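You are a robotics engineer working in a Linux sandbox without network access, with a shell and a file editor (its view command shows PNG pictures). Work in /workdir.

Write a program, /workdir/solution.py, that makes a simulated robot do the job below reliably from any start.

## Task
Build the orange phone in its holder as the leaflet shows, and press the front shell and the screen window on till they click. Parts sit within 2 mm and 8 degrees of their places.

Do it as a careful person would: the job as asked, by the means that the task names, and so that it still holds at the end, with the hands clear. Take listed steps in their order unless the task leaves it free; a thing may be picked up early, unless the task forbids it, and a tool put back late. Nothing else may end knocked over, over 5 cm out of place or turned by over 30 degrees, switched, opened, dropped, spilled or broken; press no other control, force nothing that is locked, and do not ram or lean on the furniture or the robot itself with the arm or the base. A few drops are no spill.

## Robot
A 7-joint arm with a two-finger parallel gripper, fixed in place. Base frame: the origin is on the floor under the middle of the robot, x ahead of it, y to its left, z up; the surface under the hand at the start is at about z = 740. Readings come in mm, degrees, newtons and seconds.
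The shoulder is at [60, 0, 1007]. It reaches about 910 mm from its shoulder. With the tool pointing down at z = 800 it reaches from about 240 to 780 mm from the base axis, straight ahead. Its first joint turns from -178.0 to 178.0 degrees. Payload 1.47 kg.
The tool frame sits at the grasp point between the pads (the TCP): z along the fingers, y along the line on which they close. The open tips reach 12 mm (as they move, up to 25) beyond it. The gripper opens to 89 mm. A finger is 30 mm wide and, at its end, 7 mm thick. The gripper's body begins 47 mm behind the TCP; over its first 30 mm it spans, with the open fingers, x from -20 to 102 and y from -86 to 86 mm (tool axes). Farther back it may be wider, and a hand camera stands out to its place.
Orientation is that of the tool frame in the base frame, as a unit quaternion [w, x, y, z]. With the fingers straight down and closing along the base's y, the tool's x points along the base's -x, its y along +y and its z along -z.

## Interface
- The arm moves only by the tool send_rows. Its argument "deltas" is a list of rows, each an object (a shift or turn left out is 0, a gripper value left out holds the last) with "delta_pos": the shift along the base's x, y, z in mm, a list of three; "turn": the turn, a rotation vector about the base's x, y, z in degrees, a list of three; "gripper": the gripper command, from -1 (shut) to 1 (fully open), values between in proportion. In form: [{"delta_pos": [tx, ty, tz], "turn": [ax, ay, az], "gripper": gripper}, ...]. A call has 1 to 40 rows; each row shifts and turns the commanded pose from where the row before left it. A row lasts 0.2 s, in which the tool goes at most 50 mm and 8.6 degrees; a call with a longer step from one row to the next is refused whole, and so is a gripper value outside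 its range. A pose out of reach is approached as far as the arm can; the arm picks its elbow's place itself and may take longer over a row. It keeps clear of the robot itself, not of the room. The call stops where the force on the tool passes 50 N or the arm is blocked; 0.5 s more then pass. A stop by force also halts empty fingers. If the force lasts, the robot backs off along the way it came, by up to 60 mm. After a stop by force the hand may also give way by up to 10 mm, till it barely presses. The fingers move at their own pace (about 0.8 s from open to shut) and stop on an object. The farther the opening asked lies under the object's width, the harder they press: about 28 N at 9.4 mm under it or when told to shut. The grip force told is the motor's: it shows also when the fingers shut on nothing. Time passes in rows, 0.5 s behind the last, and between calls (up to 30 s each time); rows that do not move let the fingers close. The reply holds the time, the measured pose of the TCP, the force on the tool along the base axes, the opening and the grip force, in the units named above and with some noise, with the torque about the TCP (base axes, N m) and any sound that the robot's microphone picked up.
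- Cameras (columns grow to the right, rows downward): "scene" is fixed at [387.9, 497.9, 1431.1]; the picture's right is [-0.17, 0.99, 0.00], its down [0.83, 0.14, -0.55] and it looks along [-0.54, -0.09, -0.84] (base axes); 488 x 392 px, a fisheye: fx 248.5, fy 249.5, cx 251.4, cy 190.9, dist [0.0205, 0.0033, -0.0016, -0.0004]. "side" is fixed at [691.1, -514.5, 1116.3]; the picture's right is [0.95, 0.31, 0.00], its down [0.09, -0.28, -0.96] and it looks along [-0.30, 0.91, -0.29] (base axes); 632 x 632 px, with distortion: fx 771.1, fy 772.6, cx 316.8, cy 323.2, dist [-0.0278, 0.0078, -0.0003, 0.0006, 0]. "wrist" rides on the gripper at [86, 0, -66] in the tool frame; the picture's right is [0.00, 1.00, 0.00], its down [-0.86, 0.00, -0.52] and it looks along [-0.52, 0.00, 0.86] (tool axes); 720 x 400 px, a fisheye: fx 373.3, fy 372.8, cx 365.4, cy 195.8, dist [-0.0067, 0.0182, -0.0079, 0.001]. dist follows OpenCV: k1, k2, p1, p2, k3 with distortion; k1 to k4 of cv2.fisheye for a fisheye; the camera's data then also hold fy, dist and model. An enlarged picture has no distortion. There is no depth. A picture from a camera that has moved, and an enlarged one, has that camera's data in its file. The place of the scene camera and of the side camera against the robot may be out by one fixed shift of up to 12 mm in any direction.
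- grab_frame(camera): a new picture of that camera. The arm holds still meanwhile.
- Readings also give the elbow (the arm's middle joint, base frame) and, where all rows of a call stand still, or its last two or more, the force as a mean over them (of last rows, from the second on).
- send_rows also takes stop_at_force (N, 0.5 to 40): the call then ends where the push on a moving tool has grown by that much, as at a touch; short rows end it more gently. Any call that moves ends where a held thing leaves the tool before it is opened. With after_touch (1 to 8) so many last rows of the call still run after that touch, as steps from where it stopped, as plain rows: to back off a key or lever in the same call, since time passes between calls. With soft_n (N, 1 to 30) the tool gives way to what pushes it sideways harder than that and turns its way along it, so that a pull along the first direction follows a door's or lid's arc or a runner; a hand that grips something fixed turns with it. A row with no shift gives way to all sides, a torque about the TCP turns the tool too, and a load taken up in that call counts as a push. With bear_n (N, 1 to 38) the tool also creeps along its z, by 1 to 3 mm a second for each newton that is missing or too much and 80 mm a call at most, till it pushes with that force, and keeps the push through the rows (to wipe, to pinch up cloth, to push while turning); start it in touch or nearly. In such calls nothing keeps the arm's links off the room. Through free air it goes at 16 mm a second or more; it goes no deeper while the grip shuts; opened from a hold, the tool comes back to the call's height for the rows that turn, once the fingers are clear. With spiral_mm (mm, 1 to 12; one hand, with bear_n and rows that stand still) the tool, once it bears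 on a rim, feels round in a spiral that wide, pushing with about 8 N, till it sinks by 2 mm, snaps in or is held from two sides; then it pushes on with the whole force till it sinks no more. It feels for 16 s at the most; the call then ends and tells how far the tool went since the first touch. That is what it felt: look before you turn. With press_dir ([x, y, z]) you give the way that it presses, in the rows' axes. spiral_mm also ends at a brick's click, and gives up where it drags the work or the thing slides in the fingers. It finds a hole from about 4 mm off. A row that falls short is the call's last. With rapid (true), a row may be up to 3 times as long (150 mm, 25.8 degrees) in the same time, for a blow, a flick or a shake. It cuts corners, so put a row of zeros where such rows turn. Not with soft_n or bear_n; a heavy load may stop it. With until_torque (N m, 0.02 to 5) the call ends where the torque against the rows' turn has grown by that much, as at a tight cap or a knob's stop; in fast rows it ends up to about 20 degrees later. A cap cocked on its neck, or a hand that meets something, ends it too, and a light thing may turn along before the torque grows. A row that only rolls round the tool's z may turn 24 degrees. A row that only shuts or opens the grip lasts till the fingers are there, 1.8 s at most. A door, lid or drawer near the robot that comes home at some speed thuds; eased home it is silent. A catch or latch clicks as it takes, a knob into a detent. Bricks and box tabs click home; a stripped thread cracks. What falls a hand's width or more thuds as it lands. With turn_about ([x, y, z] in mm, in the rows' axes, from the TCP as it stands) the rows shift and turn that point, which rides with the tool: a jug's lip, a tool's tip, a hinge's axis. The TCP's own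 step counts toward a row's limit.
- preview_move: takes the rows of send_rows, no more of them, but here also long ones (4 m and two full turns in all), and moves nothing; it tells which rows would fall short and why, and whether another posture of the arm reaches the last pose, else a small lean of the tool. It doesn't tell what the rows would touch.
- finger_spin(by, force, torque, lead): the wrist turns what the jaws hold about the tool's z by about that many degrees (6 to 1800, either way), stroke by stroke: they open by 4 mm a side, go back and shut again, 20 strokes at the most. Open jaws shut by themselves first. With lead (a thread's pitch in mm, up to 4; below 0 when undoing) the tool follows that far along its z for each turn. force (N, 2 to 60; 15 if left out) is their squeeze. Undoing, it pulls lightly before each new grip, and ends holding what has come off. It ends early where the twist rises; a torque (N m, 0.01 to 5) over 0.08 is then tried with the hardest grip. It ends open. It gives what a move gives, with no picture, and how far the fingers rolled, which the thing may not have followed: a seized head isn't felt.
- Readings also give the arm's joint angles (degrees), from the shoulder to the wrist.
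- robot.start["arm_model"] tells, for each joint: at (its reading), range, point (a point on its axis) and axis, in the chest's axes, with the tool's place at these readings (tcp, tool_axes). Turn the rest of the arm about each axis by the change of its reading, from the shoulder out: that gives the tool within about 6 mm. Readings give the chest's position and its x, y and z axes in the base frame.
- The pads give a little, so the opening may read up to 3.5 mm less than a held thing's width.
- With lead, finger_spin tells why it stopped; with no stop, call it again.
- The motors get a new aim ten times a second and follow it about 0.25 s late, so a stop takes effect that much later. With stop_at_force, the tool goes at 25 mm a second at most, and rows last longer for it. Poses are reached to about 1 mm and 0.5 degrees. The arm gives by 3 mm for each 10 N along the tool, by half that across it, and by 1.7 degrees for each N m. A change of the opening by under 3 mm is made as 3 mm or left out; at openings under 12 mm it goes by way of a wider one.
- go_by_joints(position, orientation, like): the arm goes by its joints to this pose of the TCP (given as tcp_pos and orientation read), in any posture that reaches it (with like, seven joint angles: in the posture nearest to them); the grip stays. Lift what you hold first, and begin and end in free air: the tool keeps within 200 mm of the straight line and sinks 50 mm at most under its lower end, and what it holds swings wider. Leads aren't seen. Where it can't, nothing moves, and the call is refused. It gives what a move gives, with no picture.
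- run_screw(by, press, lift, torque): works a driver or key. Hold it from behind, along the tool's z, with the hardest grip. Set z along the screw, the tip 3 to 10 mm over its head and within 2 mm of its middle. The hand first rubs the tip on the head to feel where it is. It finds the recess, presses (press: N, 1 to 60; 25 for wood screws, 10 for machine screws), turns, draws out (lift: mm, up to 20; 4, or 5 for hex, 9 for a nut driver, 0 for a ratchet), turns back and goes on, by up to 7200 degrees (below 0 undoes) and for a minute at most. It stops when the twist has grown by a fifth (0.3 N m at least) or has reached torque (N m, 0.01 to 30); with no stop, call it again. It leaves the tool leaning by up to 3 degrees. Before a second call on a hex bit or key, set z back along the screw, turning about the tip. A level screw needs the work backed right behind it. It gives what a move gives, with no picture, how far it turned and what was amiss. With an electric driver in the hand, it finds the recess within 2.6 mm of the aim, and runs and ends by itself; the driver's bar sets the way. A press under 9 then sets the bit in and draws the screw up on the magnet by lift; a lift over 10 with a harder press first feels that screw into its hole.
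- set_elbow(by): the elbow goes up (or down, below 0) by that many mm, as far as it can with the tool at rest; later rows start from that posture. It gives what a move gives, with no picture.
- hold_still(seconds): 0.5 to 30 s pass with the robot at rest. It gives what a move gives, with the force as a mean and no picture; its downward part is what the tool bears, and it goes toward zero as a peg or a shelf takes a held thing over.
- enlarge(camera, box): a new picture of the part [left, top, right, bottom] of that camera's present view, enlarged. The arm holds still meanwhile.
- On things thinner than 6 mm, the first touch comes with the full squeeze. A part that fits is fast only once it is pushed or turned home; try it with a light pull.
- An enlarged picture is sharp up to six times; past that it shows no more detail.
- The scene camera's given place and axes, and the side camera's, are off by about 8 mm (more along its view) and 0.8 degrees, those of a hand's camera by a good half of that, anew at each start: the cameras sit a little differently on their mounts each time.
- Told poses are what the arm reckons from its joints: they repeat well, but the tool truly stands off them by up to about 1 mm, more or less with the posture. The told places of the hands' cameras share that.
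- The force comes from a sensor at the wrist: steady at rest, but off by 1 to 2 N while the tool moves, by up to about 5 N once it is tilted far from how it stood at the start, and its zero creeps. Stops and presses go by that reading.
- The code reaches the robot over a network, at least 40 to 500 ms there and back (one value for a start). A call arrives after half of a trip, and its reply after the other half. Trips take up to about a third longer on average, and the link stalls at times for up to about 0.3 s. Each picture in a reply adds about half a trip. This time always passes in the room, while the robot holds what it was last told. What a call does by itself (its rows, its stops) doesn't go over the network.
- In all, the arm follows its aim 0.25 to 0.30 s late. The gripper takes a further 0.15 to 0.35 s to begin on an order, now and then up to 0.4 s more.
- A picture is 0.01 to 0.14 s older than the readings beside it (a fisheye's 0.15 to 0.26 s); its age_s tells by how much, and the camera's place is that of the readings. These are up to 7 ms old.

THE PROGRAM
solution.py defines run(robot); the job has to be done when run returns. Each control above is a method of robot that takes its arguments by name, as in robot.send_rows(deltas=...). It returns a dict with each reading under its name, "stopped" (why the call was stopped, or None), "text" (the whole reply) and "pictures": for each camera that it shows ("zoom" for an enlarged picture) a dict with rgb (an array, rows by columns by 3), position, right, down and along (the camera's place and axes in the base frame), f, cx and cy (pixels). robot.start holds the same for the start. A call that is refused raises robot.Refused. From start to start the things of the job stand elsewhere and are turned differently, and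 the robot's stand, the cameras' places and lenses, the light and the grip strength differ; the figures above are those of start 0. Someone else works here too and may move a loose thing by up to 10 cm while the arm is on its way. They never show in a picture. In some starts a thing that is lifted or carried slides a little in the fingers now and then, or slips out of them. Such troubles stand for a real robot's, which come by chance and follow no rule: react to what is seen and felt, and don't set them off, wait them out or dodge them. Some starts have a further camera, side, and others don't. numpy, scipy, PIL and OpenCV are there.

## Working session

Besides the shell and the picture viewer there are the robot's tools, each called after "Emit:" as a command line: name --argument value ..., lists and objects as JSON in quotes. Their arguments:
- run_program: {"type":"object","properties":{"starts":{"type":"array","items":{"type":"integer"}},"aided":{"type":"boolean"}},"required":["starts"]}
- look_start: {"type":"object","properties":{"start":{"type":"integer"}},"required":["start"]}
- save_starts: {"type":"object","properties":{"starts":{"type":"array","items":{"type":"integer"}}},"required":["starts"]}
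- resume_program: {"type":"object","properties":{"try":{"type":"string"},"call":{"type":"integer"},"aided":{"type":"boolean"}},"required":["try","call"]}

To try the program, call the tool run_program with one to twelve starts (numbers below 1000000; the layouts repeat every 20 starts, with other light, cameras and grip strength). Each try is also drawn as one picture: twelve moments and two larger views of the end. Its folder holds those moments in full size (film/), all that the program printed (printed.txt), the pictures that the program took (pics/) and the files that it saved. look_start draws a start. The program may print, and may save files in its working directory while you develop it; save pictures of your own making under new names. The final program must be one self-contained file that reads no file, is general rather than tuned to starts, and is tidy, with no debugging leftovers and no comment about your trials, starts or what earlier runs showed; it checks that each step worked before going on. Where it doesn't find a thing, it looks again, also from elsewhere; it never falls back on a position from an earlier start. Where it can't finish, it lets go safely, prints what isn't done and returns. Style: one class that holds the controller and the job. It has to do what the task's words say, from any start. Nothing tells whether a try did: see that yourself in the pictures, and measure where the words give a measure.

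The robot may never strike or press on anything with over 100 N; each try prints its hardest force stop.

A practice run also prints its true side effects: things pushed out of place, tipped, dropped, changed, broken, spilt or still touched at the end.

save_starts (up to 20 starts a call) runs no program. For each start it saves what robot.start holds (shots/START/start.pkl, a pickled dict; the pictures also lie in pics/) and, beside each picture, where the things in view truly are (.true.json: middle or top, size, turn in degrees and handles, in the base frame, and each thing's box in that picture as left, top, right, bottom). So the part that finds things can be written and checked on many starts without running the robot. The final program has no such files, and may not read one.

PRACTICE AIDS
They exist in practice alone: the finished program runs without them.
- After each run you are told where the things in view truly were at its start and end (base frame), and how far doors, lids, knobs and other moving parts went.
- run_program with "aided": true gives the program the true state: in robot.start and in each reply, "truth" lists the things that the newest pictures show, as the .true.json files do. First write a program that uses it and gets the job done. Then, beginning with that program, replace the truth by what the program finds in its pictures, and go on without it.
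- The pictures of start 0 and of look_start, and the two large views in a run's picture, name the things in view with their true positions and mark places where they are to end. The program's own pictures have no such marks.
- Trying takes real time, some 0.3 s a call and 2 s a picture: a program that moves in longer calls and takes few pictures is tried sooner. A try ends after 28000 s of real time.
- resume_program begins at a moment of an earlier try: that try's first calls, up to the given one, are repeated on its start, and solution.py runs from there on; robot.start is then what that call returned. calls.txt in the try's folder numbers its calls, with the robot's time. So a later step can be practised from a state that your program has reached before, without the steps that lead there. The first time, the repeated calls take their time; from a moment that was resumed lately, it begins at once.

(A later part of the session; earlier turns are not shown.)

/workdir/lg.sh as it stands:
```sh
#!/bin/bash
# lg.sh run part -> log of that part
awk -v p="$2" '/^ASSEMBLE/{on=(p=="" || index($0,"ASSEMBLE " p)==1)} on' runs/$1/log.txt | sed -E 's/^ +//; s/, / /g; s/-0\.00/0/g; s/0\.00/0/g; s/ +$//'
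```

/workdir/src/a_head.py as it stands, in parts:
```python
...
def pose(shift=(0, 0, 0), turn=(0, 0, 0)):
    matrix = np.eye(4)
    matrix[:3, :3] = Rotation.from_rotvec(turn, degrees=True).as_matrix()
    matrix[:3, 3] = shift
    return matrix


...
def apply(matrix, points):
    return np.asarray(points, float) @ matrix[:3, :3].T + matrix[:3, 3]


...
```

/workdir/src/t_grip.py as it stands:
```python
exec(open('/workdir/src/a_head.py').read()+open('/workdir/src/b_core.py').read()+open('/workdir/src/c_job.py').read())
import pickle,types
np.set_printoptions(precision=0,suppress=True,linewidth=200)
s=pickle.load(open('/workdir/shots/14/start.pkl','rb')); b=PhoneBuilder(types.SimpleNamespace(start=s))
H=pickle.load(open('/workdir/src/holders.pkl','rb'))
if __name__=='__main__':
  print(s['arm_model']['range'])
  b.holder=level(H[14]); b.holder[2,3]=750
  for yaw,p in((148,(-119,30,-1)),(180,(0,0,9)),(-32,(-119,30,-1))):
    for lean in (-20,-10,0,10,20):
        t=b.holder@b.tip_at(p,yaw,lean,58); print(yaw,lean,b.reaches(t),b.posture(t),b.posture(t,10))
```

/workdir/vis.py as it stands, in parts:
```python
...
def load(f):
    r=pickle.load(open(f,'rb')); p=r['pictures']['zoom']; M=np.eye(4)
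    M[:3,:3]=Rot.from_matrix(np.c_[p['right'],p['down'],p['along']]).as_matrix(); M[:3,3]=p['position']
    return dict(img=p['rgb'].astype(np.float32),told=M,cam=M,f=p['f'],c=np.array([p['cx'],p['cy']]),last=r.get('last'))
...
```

```bash
cd /workdir; ./lg.sh 023_start45 motor | cut -c1-250 | sed -n '14,60p'; ls runs/023_start45/img* | tail -12 | xargs -n1 basename | tr '\n' ' '; ./lg.sh 023_start59 housing | cut -c1-200 | head -24; ./lg.sh 023_start40 "number pad" | cut -c1-200 | head -16
```

```text
fit#54 motor f=0.88 d=[0.01 0.34 0.85] [-0.04 -0.19 -0.08] at [117.29 -61.26 3.06] [-0.04 -0.19 -0.52]
inspect [117.27 -61.41 2.40][0 0 -0.44]
PICK motor
117 send t=259.1 p=[405.3 -257.1 801.4] F=[-0.1 0.0 -0.3] o=17.7
118 send t=260.2 p=[405.3 -256.9 794.3] F=[-0.2 -0.3 -0.3] o=17.7
119 send t=267.3 p=[404.9 -257.0 775.6] F=[0.0 -0.2 -0.1] o=17.7  T32
touch True tip -4.23 proud -12.22
fit#55 motor f=0.88 d=[0 0.03 0] [0 0 -0.08] at [117.28 -61.37 2.77] [0 0 -0.53]
120 send t=270.1 p=[405.2 -257.2 786.0] F=[-0.2 0.1 -0.3] o=17.7 [40 37 -79 144 92 48 -109]
121 send t=271.6 p=[405.2 -257.2 786.0] F=[-0.1 -0.1 -0.1] o=8.1
122 send t=274.1 p=[405.1 -256.9 800.4] F=[-0.1 -0.1 -0.3] o=8.1
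pick True low 3.60 lean 25 dz -0.37
INSERT motor
fit#56 motor f=0.98 d=[0.39 0.52 0] [0 0 0] at [117.13 -61.30 17.41] [-0.27 0.09 -0.71]
124 send t=276.4 p=[472.7 -179.8 801.3] F=[-0.4 -0.3 -0.1] o=0.0 [56 38 -80 142 92 42 -94] stopped in row 7: the held thing left the tool; the commanded pose is now the measured one
insert False
RELEASE motor
125 send t=277.9 p=[472.5 -179.3 819.3] F=[-0.1 -0.4 -0.3] o=0.0
INSPECT motor
126 send t=281.9 p=[473.3 -130.5 821.5] F=[-0.1 -0.5 -0.3] o=88.9 [73 36 -88 147 89 38 -85]
fit#57 motor f=0.26 d=[-1.60 -1.06 0] [0 0 -0.07] at [38.73 5.53 18.07] [-0.11 0.09 0.06]
fit#58 motor f=0.26 d=[-0.04 0.03 0.11] [0 0 0] at [38.70 5.56 18.19] [-0.11 0.09 0.05]
fit#59 motor f=0.25 d=[-0.02 0 0.07] [-0.26 -0.16 -0.09] at [38.71 5.54 18.14] [-0.38 -0.08 -0.03]
inspect None
SURVEY 1
128 send t=285.6 p=[428.9 -182.0 868.6] F=[0.0 -0.4 -0.3] o=88.9 [81 35 -111 153 86 45 -94]
cand [('0.45' '[171.79 -9.48]' 6) ('0.39' '[100.21 20.53]' 0) ('0.31' '[120.28 35.60]' -70)]
SURVEY 5
130 send t=295.3 p=[343.7 22.6 953.3] F=[0.0 -0.2 -0.3] o=88.9 [118 96 -134 163 66 92 -47]
132 send t=296.6 p=[343.7 22.6 953.3] F=[0.1 -0.1 -0.6] o=88.9
REFUSED go_by_joints it found no way there; nothing moved
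133 send t=299.8 p=[442.6 23.5 949.4] F=[0.0 -0.2 -0.5] o=88.9 [108 90 -119 156 86 81 -50]
135 send t=301.0 p=[442.6 23.5 949.4] F=[0.0 -0.5 -0.2] o=88.9
REFUSED go_by_joints it found no way there; nothing moved
REFUSED go_by_joints it found no way there; nothing moved
136 send t=304.9 p=[392.7 -141.5 948.5] F=[-0.2 -0.6 -0.3] o=88.9 [83 72 -127 158 80 81 -83]
138 send t=308.7 p=[442.6 -306.5 949.2] F=[0.0 -0.3 -0.5] o=88.9 [44 48 -106 131 81 74 -96]
140 send t=312.2 p=[313.0 -306.2 948.6] F=[-0.1 -0.2 -0.5] o=88.9 [46 48 -122 144 72 80 -110]
cand [('0.40' '[184.04 5.11]' -20) ('0.40' '[176.76 8.79]' -20) ('0.39' '[195.27 -94.33]' 30)]
INSPECT motor
142 send t=341.2 p=[471.7 -274.2 805.0] F=[-0.2 -0.3 0.1] o=88.9 [46 60 -83 135 100 56 -78]
fit#60 motor f=0.04 d=[0.32 -0.23 0] [0 0 0.16] at [184.26 4.78 2.21] [0 0 -19.92]
fit#61 motor f=0.04 d=[-0.01 0 0.04] [0 0 0.07] at [184.25 4.78 2.25] [0 0 -19.84]
fit#62 motor f=0.03 d=[0.08 0 -0.03] [-0.22 -0.14 0.19] at [184.33 4.75 2.17] [-0.25 -0.10 -19.72]
inspect None
INSPECT motor
144 send t=344.5 p=[475.2 -267.4 805.4] F=[-0.1 -0.5 -0.4] o=88.9 [47 60 -83 135 99 56 -76]
img0040.jpg img0042.jpg img0044.jpg img0046.jpg img0049.jpg img0052.jpg img0056.jpg img0057.jpg img0060.jpg img0063.jpg img0066.jpg img0069.jpg ASSEMBLE housing
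state 44
cand [('1.36' '[-226.54 50.19]' 1) ('0.78' '[-227.40 81.99]' 1) ('0.66' '[304.79 -73.14]' 0)]
INSPECT housing
45 send t=130.1 p=[432.7 80.5 932.8] F=[0.1 -0.1 -0.6] o=88.8 [125 49 -128 154 74 64 -92]  {'out of reach approached as far as the arm can': "row 2 (row 2: the arm would meet the robot's body; short b
inspect None
SURVEY 1
46 send t=131.4 p=[431.9 81.8 933.1] F=[0.2 -0.2 -0.7] o=88.8 [125 49 -128 154 74 64 -92]  {'out of reach approached as far as the arm can': "row 2 (row 2: the arm would meet the robot's body; short b
cand [('0.67' '[68.94 -137.26]' 0) ('0.63' '[67.82 -112.31]' -12) ('0.62' '[69.99 -100.61]' -3)]
INSPECT housing
48 send t=136.7 p=[432.0 81.7 933.1] F=[0.1 -0.2 -0.5] o=88.8 [125 49 -128 154 74 64 -92]  {'out of reach approached as far as the arm can': "row 2 (row 2: the arm would meet the robot's body; short b
inspect None
INSPECT housing
49 send t=138.1 p=[432.0 81.7 933.1] F=[0.1 -0.2 -0.5] o=88.8 [125 49 -128 154 74 64 -92]  {'out of reach approached as far as the arm can': "row 2 (row 2: the arm would meet the robot's body; short b
inspect None
SURVEY 5
50 send t=139.5 p=[431.9 81.7 933.1] F=[0.1 -0.2 -0.6] o=88.8 [125 49 -128 154 74 64 -92]  {'out of reach approached as far as the arm can': "row 2 (row 2: the arm would meet the robot's body; short b
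52 send t=141.6 p=[432.0 81.7 933.1] F=[0.2 -0.1 -0.4] o=88.8 [125 49 -128 154 74 64 -92]  {'out of reach approached as far as the arm can': "row 2 (row 2: the arm would meet the robot's body; short b
54 send t=143.6 p=[432.0 81.7 933.1] F=[0.1 -0.3 -0.5] o=88.8 [125 49 -128 154 74 64 -92]  {'out of reach approached as far as the arm can': "row 2 (row 2: the arm would meet the robot's body; short b
56 send t=147.7 p=[525.0 170.3 933.6] F=[0.0 0.1 -0.6] o=88.8 [111 40 -103 135 78 55 -82]
58 send t=151.8 p=[432.9 77.9 933.9] F=[-0.3 0.1 -0.1] o=88.8 [125 49 -128 154 74 65 -92]
cand [('0.67' '[68.30 -137.29]' 0) ('0.66' '[305.11 -71.15]' 0) ('0.65' '[305.25 10.71]' 0)]
INSPECT housing
60 send t=166.7 p=[432.1 79.3 932.5] F=[0.2 -0.1 -0.4] o=88.8 [125 49 -128 154 74 64 -92]  {'out of reach approached as far as the arm can': "row 2 (row 2: the arm would meet the robot's body; short b
ASSEMBLE number pad
state 464
cand [('0.76' '[-211.47 -158.77]' 0) ('0.60' '[-112.41 -83.34]' -2) ('0.55' '[114.67 -283.38]' -1)]
SURVEY 5
465 send t=975.2 p=[480.3 282.9 854.2] F=[0.5 -0.3 1.1] o=0.0
466 go_b t=976.9 p=[480.3 283.4 854.7] F=[0.3 -0.1 1.1] o=0.0 [115 38 -82 136 89 36 -75]
467 send t=986.6 p=[294.1 339.2 935.4] F=[1.3 0.3 -0.1] o=88.8 [112 42 -77 99 32 104 160]
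469 send t=994.1 p=[356.0 381.6 939.9] F=[0.5 -0.3 0.9] o=88.8 [175 15 -123 138 19 29 -6]
471 send t=995.3 p=[356.1 381.6 939.9] F=[0.4 -0.2 0.9] o=88.8
REFUSED go_by_joints it found no way there; nothing moved
472 send t=999.0 p=[416.8 208.2 935.5] F=[0.4 0.2 1.1] o=88.8 [168 31 -138 154 60 32 -62]
474 send t=1000.2 p=[416.8 208.2 935.5] F=[0.4 0.2 1.1] o=88.8
REFUSED go_by_joints it found no way there; nothing moved
475 send t=1003.8 p=[569.4 127.4 934.8] F=[0.5 -0.1 1.1] o=88.8 [139 0 -129 132 39 28 -66]
477 send t=1005.0 p=[569.4 127.4 934.8] F=[0.5 -0.1 1.1] o=88.8
478 go_b t=1006.8 p=[569.1 127.8 933.9] F=[0.2 0.0 1.3] o=88.8 [94 38 -95 127 77 58 -87]
```

```bash
cd /workdir; cat > src/t_body.py <<'E'
exec(open('/workdir/src/t_grip.py').read().split("if __name__")[0])
import glob
def pts(j):
    m=s['arm_model']; link=pose((0,0,1007)); P=[]
    for a,p,t in zip(np.array(m['axis']),np.array(m['point']),np.array(j)-m['at']):
        P.append(apply(link,p)); link=link@pose(p,a*t); link[:3,3]-=link[:3,:3]@p
    return np.array(P)
bad=set(); good=set()
for f in glob.glob('/workdir/runs/0[12]*/log.txt'):
    for l in open(f):
        m=re.search(r'o=\S+ \[([-\d, ]+)\]',l)
        if m: (bad if "robot's body" in l else good).add(tuple(int(x) for x in m[1].split(',')))
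for j in sorted(bad): P=pts(j); print(j,P[2],P[3],P[4],P[6])
G=np.array(sorted(good)); E=np.array([pts(j)[3] for j in G]); print(len(G))
print('good, by j3'); 
for i in np.argsort(G[:,2])[:14]: print(G[i],E[i])
print('good, by elbow x')
for i in np.argsort(E[:,0])[:10]: print(G[i],E[i])
E
python src/t_body.py; grep -h "robot's body" runs/023_start59/log.txt | head -2 | cut -c100-400; grep -A1 -E "^ *4[45] " runs/023_start59/calls.txt | cut -c1-300
```

```text
(120, 71, -100, 173, 91, 49, -30) [ -78.  240. 1102.] [ -32.  263. 1111.] [ 229.   45. 1023.] [298. -38. 965.]
(121, 118, -99, 146, 85, 93, 29) [-73. 222. 869.] [-31. 252. 877.] [ 285.  216. 1025.] [378. 154. 972.]
(122, 117, -109, 159, 92, 92, -15) [-78. 221. 874.] [-40. 254. 889.] [ 239.  156. 1078.] [ 341.  105. 1033.]
(123, 118, -108, 158, 94, 93, -17) [-81. 217. 869.] [-43. 251. 884.] [ 239.  165. 1074.] [ 344.  119. 1028.]
(125, 49, -128, 154, 74, 64, -92) [ -67.  181. 1199.] [ -21.  188. 1224.] [ 291.   45. 1146.] [ 378.   24. 1062.]
(134, 30, -84, 144, 16, 24, 58) [ -42.  105. 1261.] [  -8.  145. 1258.] [ 245.  261. 1044.] [339. 299. 974.]
(135, 29, -82, 145, 172, 7, -131) [ -40.  100. 1263.] [  -8.  142. 1260.] [ 232.  265. 1036.] [286. 226. 932.]
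(137, 27, -83, 148, 18, 17, 45) [ -37.   91. 1268.] [  -6.  133. 1265.] [ 225.  253. 1029.] [317. 300. 963.]
(152, 27, -99, 161, 130, 3, -84) [ -57.   62. 1268.] [ -27.  105. 1272.] [ 201.  190. 1019.] [278. 129. 944.]
(171, 45, -127, 156, 66, 52, -73) [-145.   32. 1214.] [-116.   70. 1237.] [ 195.  191. 1127.] [ 283.  224. 1047.]
(174, 36, -109, 166, 73, 31, -49) [-111.   18. 1244.] [ -92.   66. 1254.] [ 148.  191. 1031.] [239. 209. 950.]
(175, 36, -109, 166, 73, 31, -49) [-112.   15. 1244.] [ -94.   63. 1254.] [ 145.  192. 1031.] [236. 212. 950.]
(175, 45, -131, 159, 57, 42, -44) [-146.   18. 1214.] [-119.   55. 1239.] [ 190.  176. 1123.] [ 290.  202. 1055.]
(175, 45, -130, 158, 56, 42, -42) [-146.   18. 1214.] [-119.   56. 1238.] [ 188.  183. 1125.] [ 288.  211. 1058.]
1808
good, by j3
[ 148    5 -147  148   63   27 -100] [  91.   15. 1303.]
[ 155   35 -142  164    5   28   45] [ -48.   86. 1271.]
[  79   39 -141  154   62   62 -100] [ 122.  144. 1260.]
[ 168   31 -138  154   60   32  -62] [ -48.   59. 1278.]
[  80   70 -137  118   46  118  123] [ 141.  252. 1143.]
[  88   63 -135  132   61   78  -45] [ 106.  243. 1173.]
[ 118   96 -134  163   66   92  -47] [ -45.  278. 1013.]
[ 119   96 -134  164   65   92  -46] [ -50.  277. 1013.]
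[ 116   85 -134  165   64   82  -55] [ -33.  276. 1069.]
[ 115   85 -134  166   64   82  -55] [ -28.  278. 1069.]
[ 154   29 -133  149   63   37  -70] [ -23.   83. 1281.]
[  67   49 -133  153   68   74 -103] [ 173.  167. 1226.]
[ 109   63 -132  163   72   61  -69] [  17.  245. 1171.]
[  65   48 -132  153   69   73 -104] [ 178.  160. 1229.]
good, by elbow x
[  6 -56  14 170   8  45  11] [-155.  -10. 1213.]
[  8 -56  11 169   4  45  14] [-153.  -20. 1214.]
[ 171   46 -131  157   60   42  -49] [-118.   68. 1235.]
[ -5 -46 -16 169  -4  26 -16] [-116.    1. 1247.]
[ -7 -44 -14 170   1  24 -21] [-107.    8. 1253.]
[ 167   39 -108  166   76   35  -57] [ -96.   87. 1245.]
[ 167   38 -108  166   76   34  -57] [ -92.   86. 1248.]
[ 167   38 -109  166   75   34  -57] [ -92.   86. 1248.]
[ 166   35 -108  165   74   32  -57] [ -78.   86. 1256.]
[ 166   35 -115  147   63   29  -42] [ -74.   82. 1260.]
-131]  {'out of reach, approached as far as the arm can': "row 5 (row 5: the arm would meet the robot's body; short by 3.0 mm and 7.0 degrees)"}
45]  {'out of reach, approached as far as the arm can': "row 8 (row 8: the arm would meet the robot's body; short by 7.0 mm and 7.0 degrees)"}
44 118.2 s enlarge
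45 130.1 s send_rows
46 131.4 s send_rows
```

View /workdir/runs/023_start59/film.png

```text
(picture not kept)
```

```bash
cd /workdir; cat >> src/t_body.py <<'E'
print('----')
import json,collections
for f in sorted(glob.glob('/workdir/runs/0[12]*/log.txt')):
    B=set();Gd=set()
    for l in open(f):
        m=re.search(r'o=\S+ \[([-\d, ]+)\]',l)
        if m: (B if "robot's body" in l else Gd).add(tuple(int(x) for x in m[1].split(',')))
    if not Gd: continue
    E=np.array([pts(j)[2] for j in Gd]); d=np.hypot(E[:,0]+150,E[:,1]-170)
    js=glob.glob(f[:-7]+'pics/*scene.json'); cam=np.array(json.load(open(sorted(js)[0]))['position']) if js else None
    if B or d.min()<135: print(f.split('/')[-2],cam,'nearest good',E[d.argmin()],'bad',*[pts(j)[2] for j in list(B)[:4]])
E
python src/t_body.py | sed -n '/----/,$p'; python - <<'E'
import pickle,glob
for L in sorted(int(x.split('/')[1]) for x in glob.glob('shots/*')):
    s=pickle.load(open('shots/%d/start.pkl'%L,'rb')); print(L,[round(x) for x in s['pictures']['scene']['position']],end='; ')
print([k for k in s])
E
```

```text
----
016_start0 [ 388.  498. 1431.] nearest good [ -43.  122. 1253.] bad
016_start1 [ 414. -639. 1436.] nearest good [ -32.  173. 1225.] bad [-73. 222. 869.] [-145.   32. 1214.]
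016_start14 [  49.  632. 1436.] nearest good [ -18.  176. 1228.] bad
016_start7 [ 418.  498. 1276.] nearest good [ -25.  159. 1238.] bad
016_start9 [ 230.  642. 1432.] nearest good [ -40.  205. 1191.] bad
018_start22 [ 386. -636. 1440.] nearest good [ -56.  172. 1214.] bad [-146.   18. 1214.]
018_start27 [  72. -502. 1446.] nearest good [ -17.  158. 1241.] bad
018_start31 [  64.  506. 1274.] nearest good [ -50.  176. 1214.] bad [-146.   18. 1214.]
018_start38 [ 410. -631. 1285.] nearest good [ -47.  164. 1225.] bad
019_start22 [ 386. -636. 1440.] nearest good [ -56.  172. 1214.] bad
019_start27 [  72. -502. 1446.] nearest good [ -17.  158. 1241.] bad
019_start34 [  69. -499. 1437.] nearest good [ -64.  244. 1112.] bad
019_start38 [ 410. -631. 1285.] nearest good [ -47.  164. 1225.] bad
020_start22 [ 386. -636. 1440.] nearest good [ -56.  172. 1214.] bad [-112.   15. 1244.] [-111.   18. 1244.]
020_start27 [  72. -502. 1446.] nearest good [ -20.  157. 1241.] bad
020_start31 [  64.  506. 1274.] nearest good [ -50.  176. 1214.] bad
020_start34 [  69. -499. 1437.] nearest good [ -39.  136. 1247.] bad
020_start36 [ 415. -639. 1437.] nearest good [ -36.   99. 1266.] bad
020_start38 [ 410. -631. 1285.] nearest good [ -47.  164. 1225.] bad
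023_start40 [ 385. -490. 1277.] nearest good [-75. 255. 956.] bad [ -42.  105. 1261.] [-81. 217. 869.] [-78. 221. 874.]
023_start42 [ 404.  480. 1281.] nearest good [ -54.  106. 1255.] bad [ -57.   62. 1268.]
023_start44 [  70.  646. 1440.] nearest good [-74. 242. 912.] bad [ -78.  240. 1102.]
023_start45 [ 406. -628. 1290.] nearest good [-81. 255. 976.] bad
023_start46 [ 235.  494. 1275.] nearest good [ -68.  262. 1033.] bad
023_start48 [  69.  647. 1278.] nearest good [-76. 245. 921.] bad
023_start50 [ 419.  490. 1442.] nearest good [ -67.   65. 1263.] bad
023_start52 [ 398.  491. 1430.] nearest good [ -24.  173. 1228.] bad
023_start55 [ 398.  478. 1285.] nearest good [ -48.  129. 1247.] bad
023_start57 [ 233.  495. 1432.] nearest good [ -40.  181. 1214.] bad
023_start59 [ 238.  494. 1438.] nearest good [ -67.  181. 1199.] bad [ -40.  100. 1263.] [ -37.   91. 1268.] [ -67.  181. 1199.]
0 [388, 498, 1431]; 1 [414, -639, 1436]; 2 [63, 482, 1288]; 3 [54, 637, 1272]; 4 [221, 628, 1286]; 5 [216, -498, 1428]; 6 [416, 492, 1276]; 7 [418, 498, 1276]; 8 [67, -499, 1436]; 9 [230, 642, 1432]; 10 [388, -484, 1439]; 11 [228, 480, 1284]; 12 [392, -482, 1439]; 13 [238, 486, 1287]; 14 [49, 632, 1436]; 15 [69, 497, 1439]; 16 [403, -499, 1428]; 17 [408, 481, 1280]; 18 [385, -638, 1438]; 19 [58, 636, 1274]; ['stopped', 'text', 'clock', 'tcp_pos', 'orientation', 'contact_force', 'torque', 'opening', 'grip_force', 'joint angles', 'elbow', 'chest position', 'chest axes', 'pictures', 'arm_model']
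```

```bash
cd /workdir; python - <<'E'
import pickle,cv2,numpy as np,glob
ims=[]
for f in ['runs/023_start45/survey_129.pkl']:
    v=pickle.load(open(f,'rb'))[0]; print(v['image'].shape); ims.append(cv2.resize(v['image'][:,:,::-1],(800,800)))
f=sorted(glob.glob('runs/023_start40/survey_*.pkl'),key=lambda s:int(s.split('_')[-1][:-4])); print(f)
v=pickle.load(open(f[0],'rb'))[0]; ims.append(cv2.resize(v['image'][:,:,::-1],(800,800)))
cv2.imwrite('v/a.png',np.hstack(ims))
E
./lg.sh 023_start40 "number pad" | grep -E "cand|fit#|insp" | cut -c1-150 | head
```

```text
(720, 720, 3)
['runs/023_start40/survey_39.pkl', 'runs/023_start40/survey_480.pkl']
cand [('0.76' '[-211.47 -158.77]' 0) ('0.60' '[-112.41 -83.34]' -2) ('0.55' '[114.67 -283.38]' -1)]
cand [('1.06' '[-213.13 -166.59]' -2) ('0.68' '[0.58 -45.12]' -5) ('0.59' '[-118.89 -82.88]' -2)]
inspect None
inspect None
inspect None
inspect None
```

View /workdir/v/a.png

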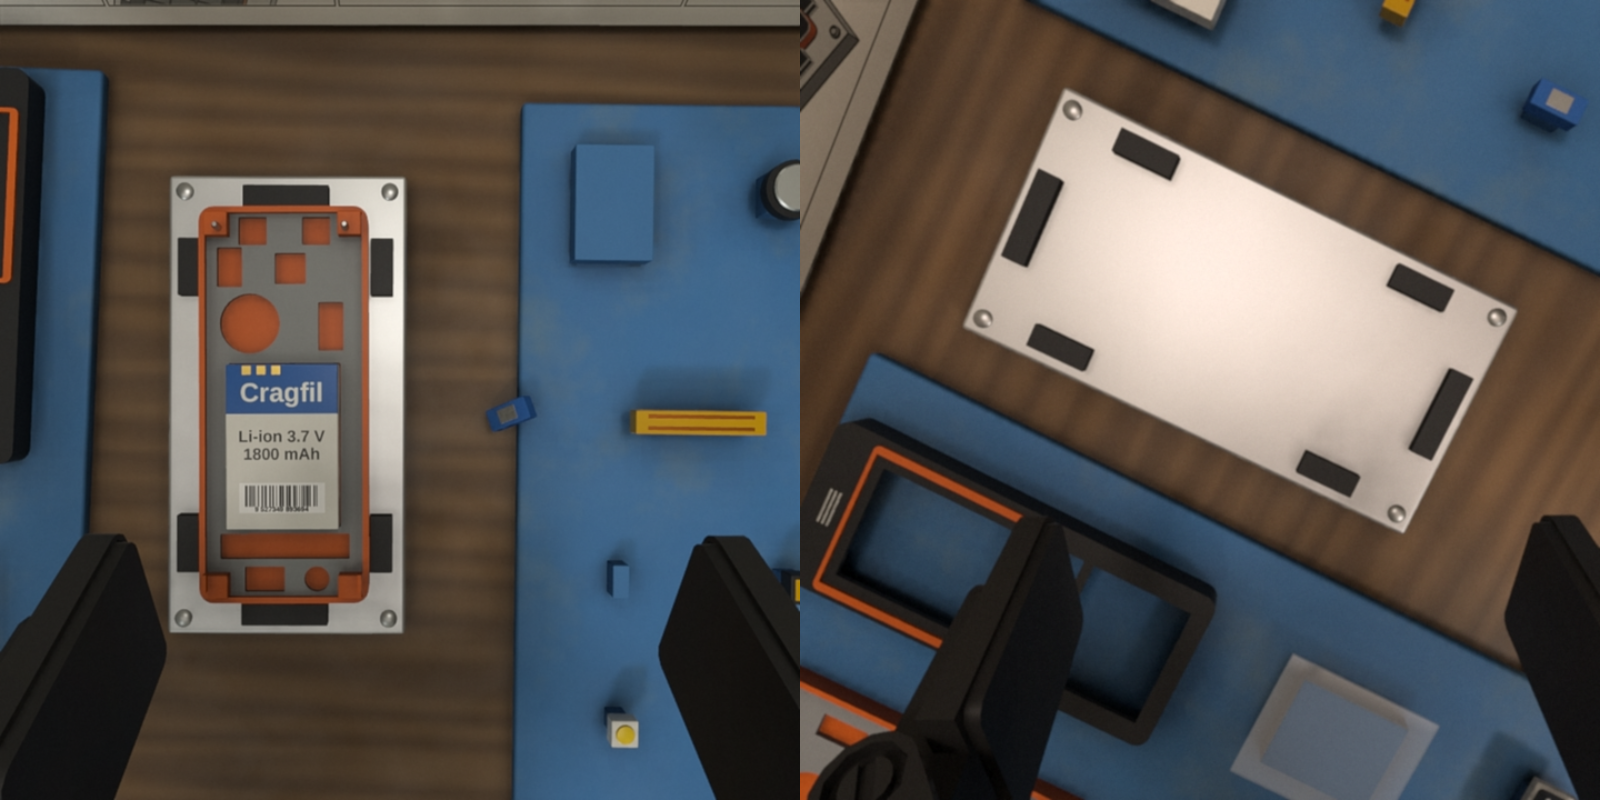

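```bash
cd /workdir; cat ev.py; FZ=1 NF=3 python ev.py cell 023_start40 023_start44 023_start52 023_start57 | cut -c1-200 | tail -40; python vf.py 023_start43 30 31 023_start44 69 023_start57 38 -z 5
```

```text
# ev.py part run... : refit saved pictures, per face and side: found share and residual (mm, outward +)
import sys,pickle,glob,re
exec(open('/workdir/src/a_head.py').read())
np.set_printoptions(precision=2,suppress=True,linewidth=200)
import os
if os.environ.get('X'): exec(os.environ['X'])
name=sys.argv[1]
def faces_index(name):
    F=FACES[name]; idx=[]
    for i,f in enumerate(F):
        FACES[name]=[f]
        if f['cue'] is not None: idx+=[i]*len(outline_of(name))
    FACES[name]=F; return np.array(idx)
idx=faces_index(name); groups={}
for run in sys.argv[2:]:
    stage=None; k=0
    for l in open('runs/%s/log.txt'%run):
        m=re.match(r'(PICK|INSERT|RELEASE|INSPECT|CHECK) (.*)',l)
        if m: stage=m[1]+('' if m[2]==name else '*'); k=0
        m=re.match(r'\s+fit#(\d+) (.*?) f=([\d.]+)',l)
        if not m or m[2]!=name or not stage: continue
        k+=1
        if k>1 or stage[:3] in('INS','REL') and stage[:6]=='INSPEC': continue
        d=pickle.load(open('runs/%s/fit%04d.pkl'%(run,int(m[1])),'rb')); v=d['view']; v['image']=cv2.imread('runs/%s/img%04d.jpg'%(run,v['id']))[:,:,::-1].astype(np.float32)
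        sl=list(d['slack'])
        if os.environ.get('FZ'): sl[2:5]=[.01]*3
        M,f=fit(v,name,d['guess'],sl,d['solids'],max(d['span'],float(os.environ.get('SP',2))),d['yaws'])
        if f==0: continue
        ol=outline_of(name); eye=v['camera'][:3,3]; near=((apply(inverse(M),eye)[:2]-ol[:,:2])*ol[:,2:4]).sum(1)>0
        P=np.c_[ol[:,:2],np.where(near,ol[:,5],ol[:,4])]; pl=apply(M,P); seen=in_picture(v,project(v,pl),8)&~hidden(pl,eye,d['solids'])&~hidden(pl,eye,[(M,BLOCKS.get(name,[]))],-.3)
        px=np.linalg.norm(pl-eye,axis=1).mean()/v['focal'][0]
        e,ac,st=find_edges(v,M,P,np.c_[ol[:,2:4],np.zeros(len(ol))],ol[:,6:9],max(2,.5/px)); r=((e-project(v,pl))*ac).sum(1)*px
        g=groups.setdefault(stage+str(k),[]); g.append((f,(inverse(d['guess'])@M)[:3,3],idx[seen],near[seen],r[seen],st[seen],run[-2:]+'#'+m[1]))
for s,g in groups.items():
    print(s,'f',np.array([x[0] for x in g])[:12],'dz',np.array([x[1][2] for x in g])[:12],[x[6] for x in g][:4])
    I,N,R,S=(np.concatenate([x[i] for x in g]) for i in(2,3,4,5)); out=[]
    for i in np.unique(I)[:int(os.environ.get('NF',7))]:
        t='%d:'%i
        for n in(1,0):
            q=(I==i)&(N==n)
            if q.sum(): t+=' %s%+.2f/%d'%('fn'[n],np.median(R[q]),np.median(S[q]))
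        out.append(t)
    print('    ',' | '.join(out))
PICK1 f [0.59 0.54 0.68 0.74] dz [ 0.  0. -0.  0.] ['40#29', '44#28', '52#35', '57#29']
     0: n+0.01/11 f+0.04/28 | 6: n-0.01/14 f+0.02/15 | 7: n-0.17/13 f+0.01/15
INSERT1 f [0.67 0.47 0.54 0.74] dz [-0.  0. -0. -0.] ['40#30', '44#29', '52#36', '57#30']
     0: n-0.00/13 f+0.00/20 | 6: n-0.03/13 f+0.05/13 | 7: n-0.04/13 f+0.02/13
CHECK1 f [0.79 0.83 0.7  0.79] dz [-0. -0. -0.  0.] ['40#46', '44#69', '52#44', '57#38']
     0: f+0.01/20 | 6: n-0.10/10 f+0.10/13 | 7: n-0.26/9 f+0.06/13
```

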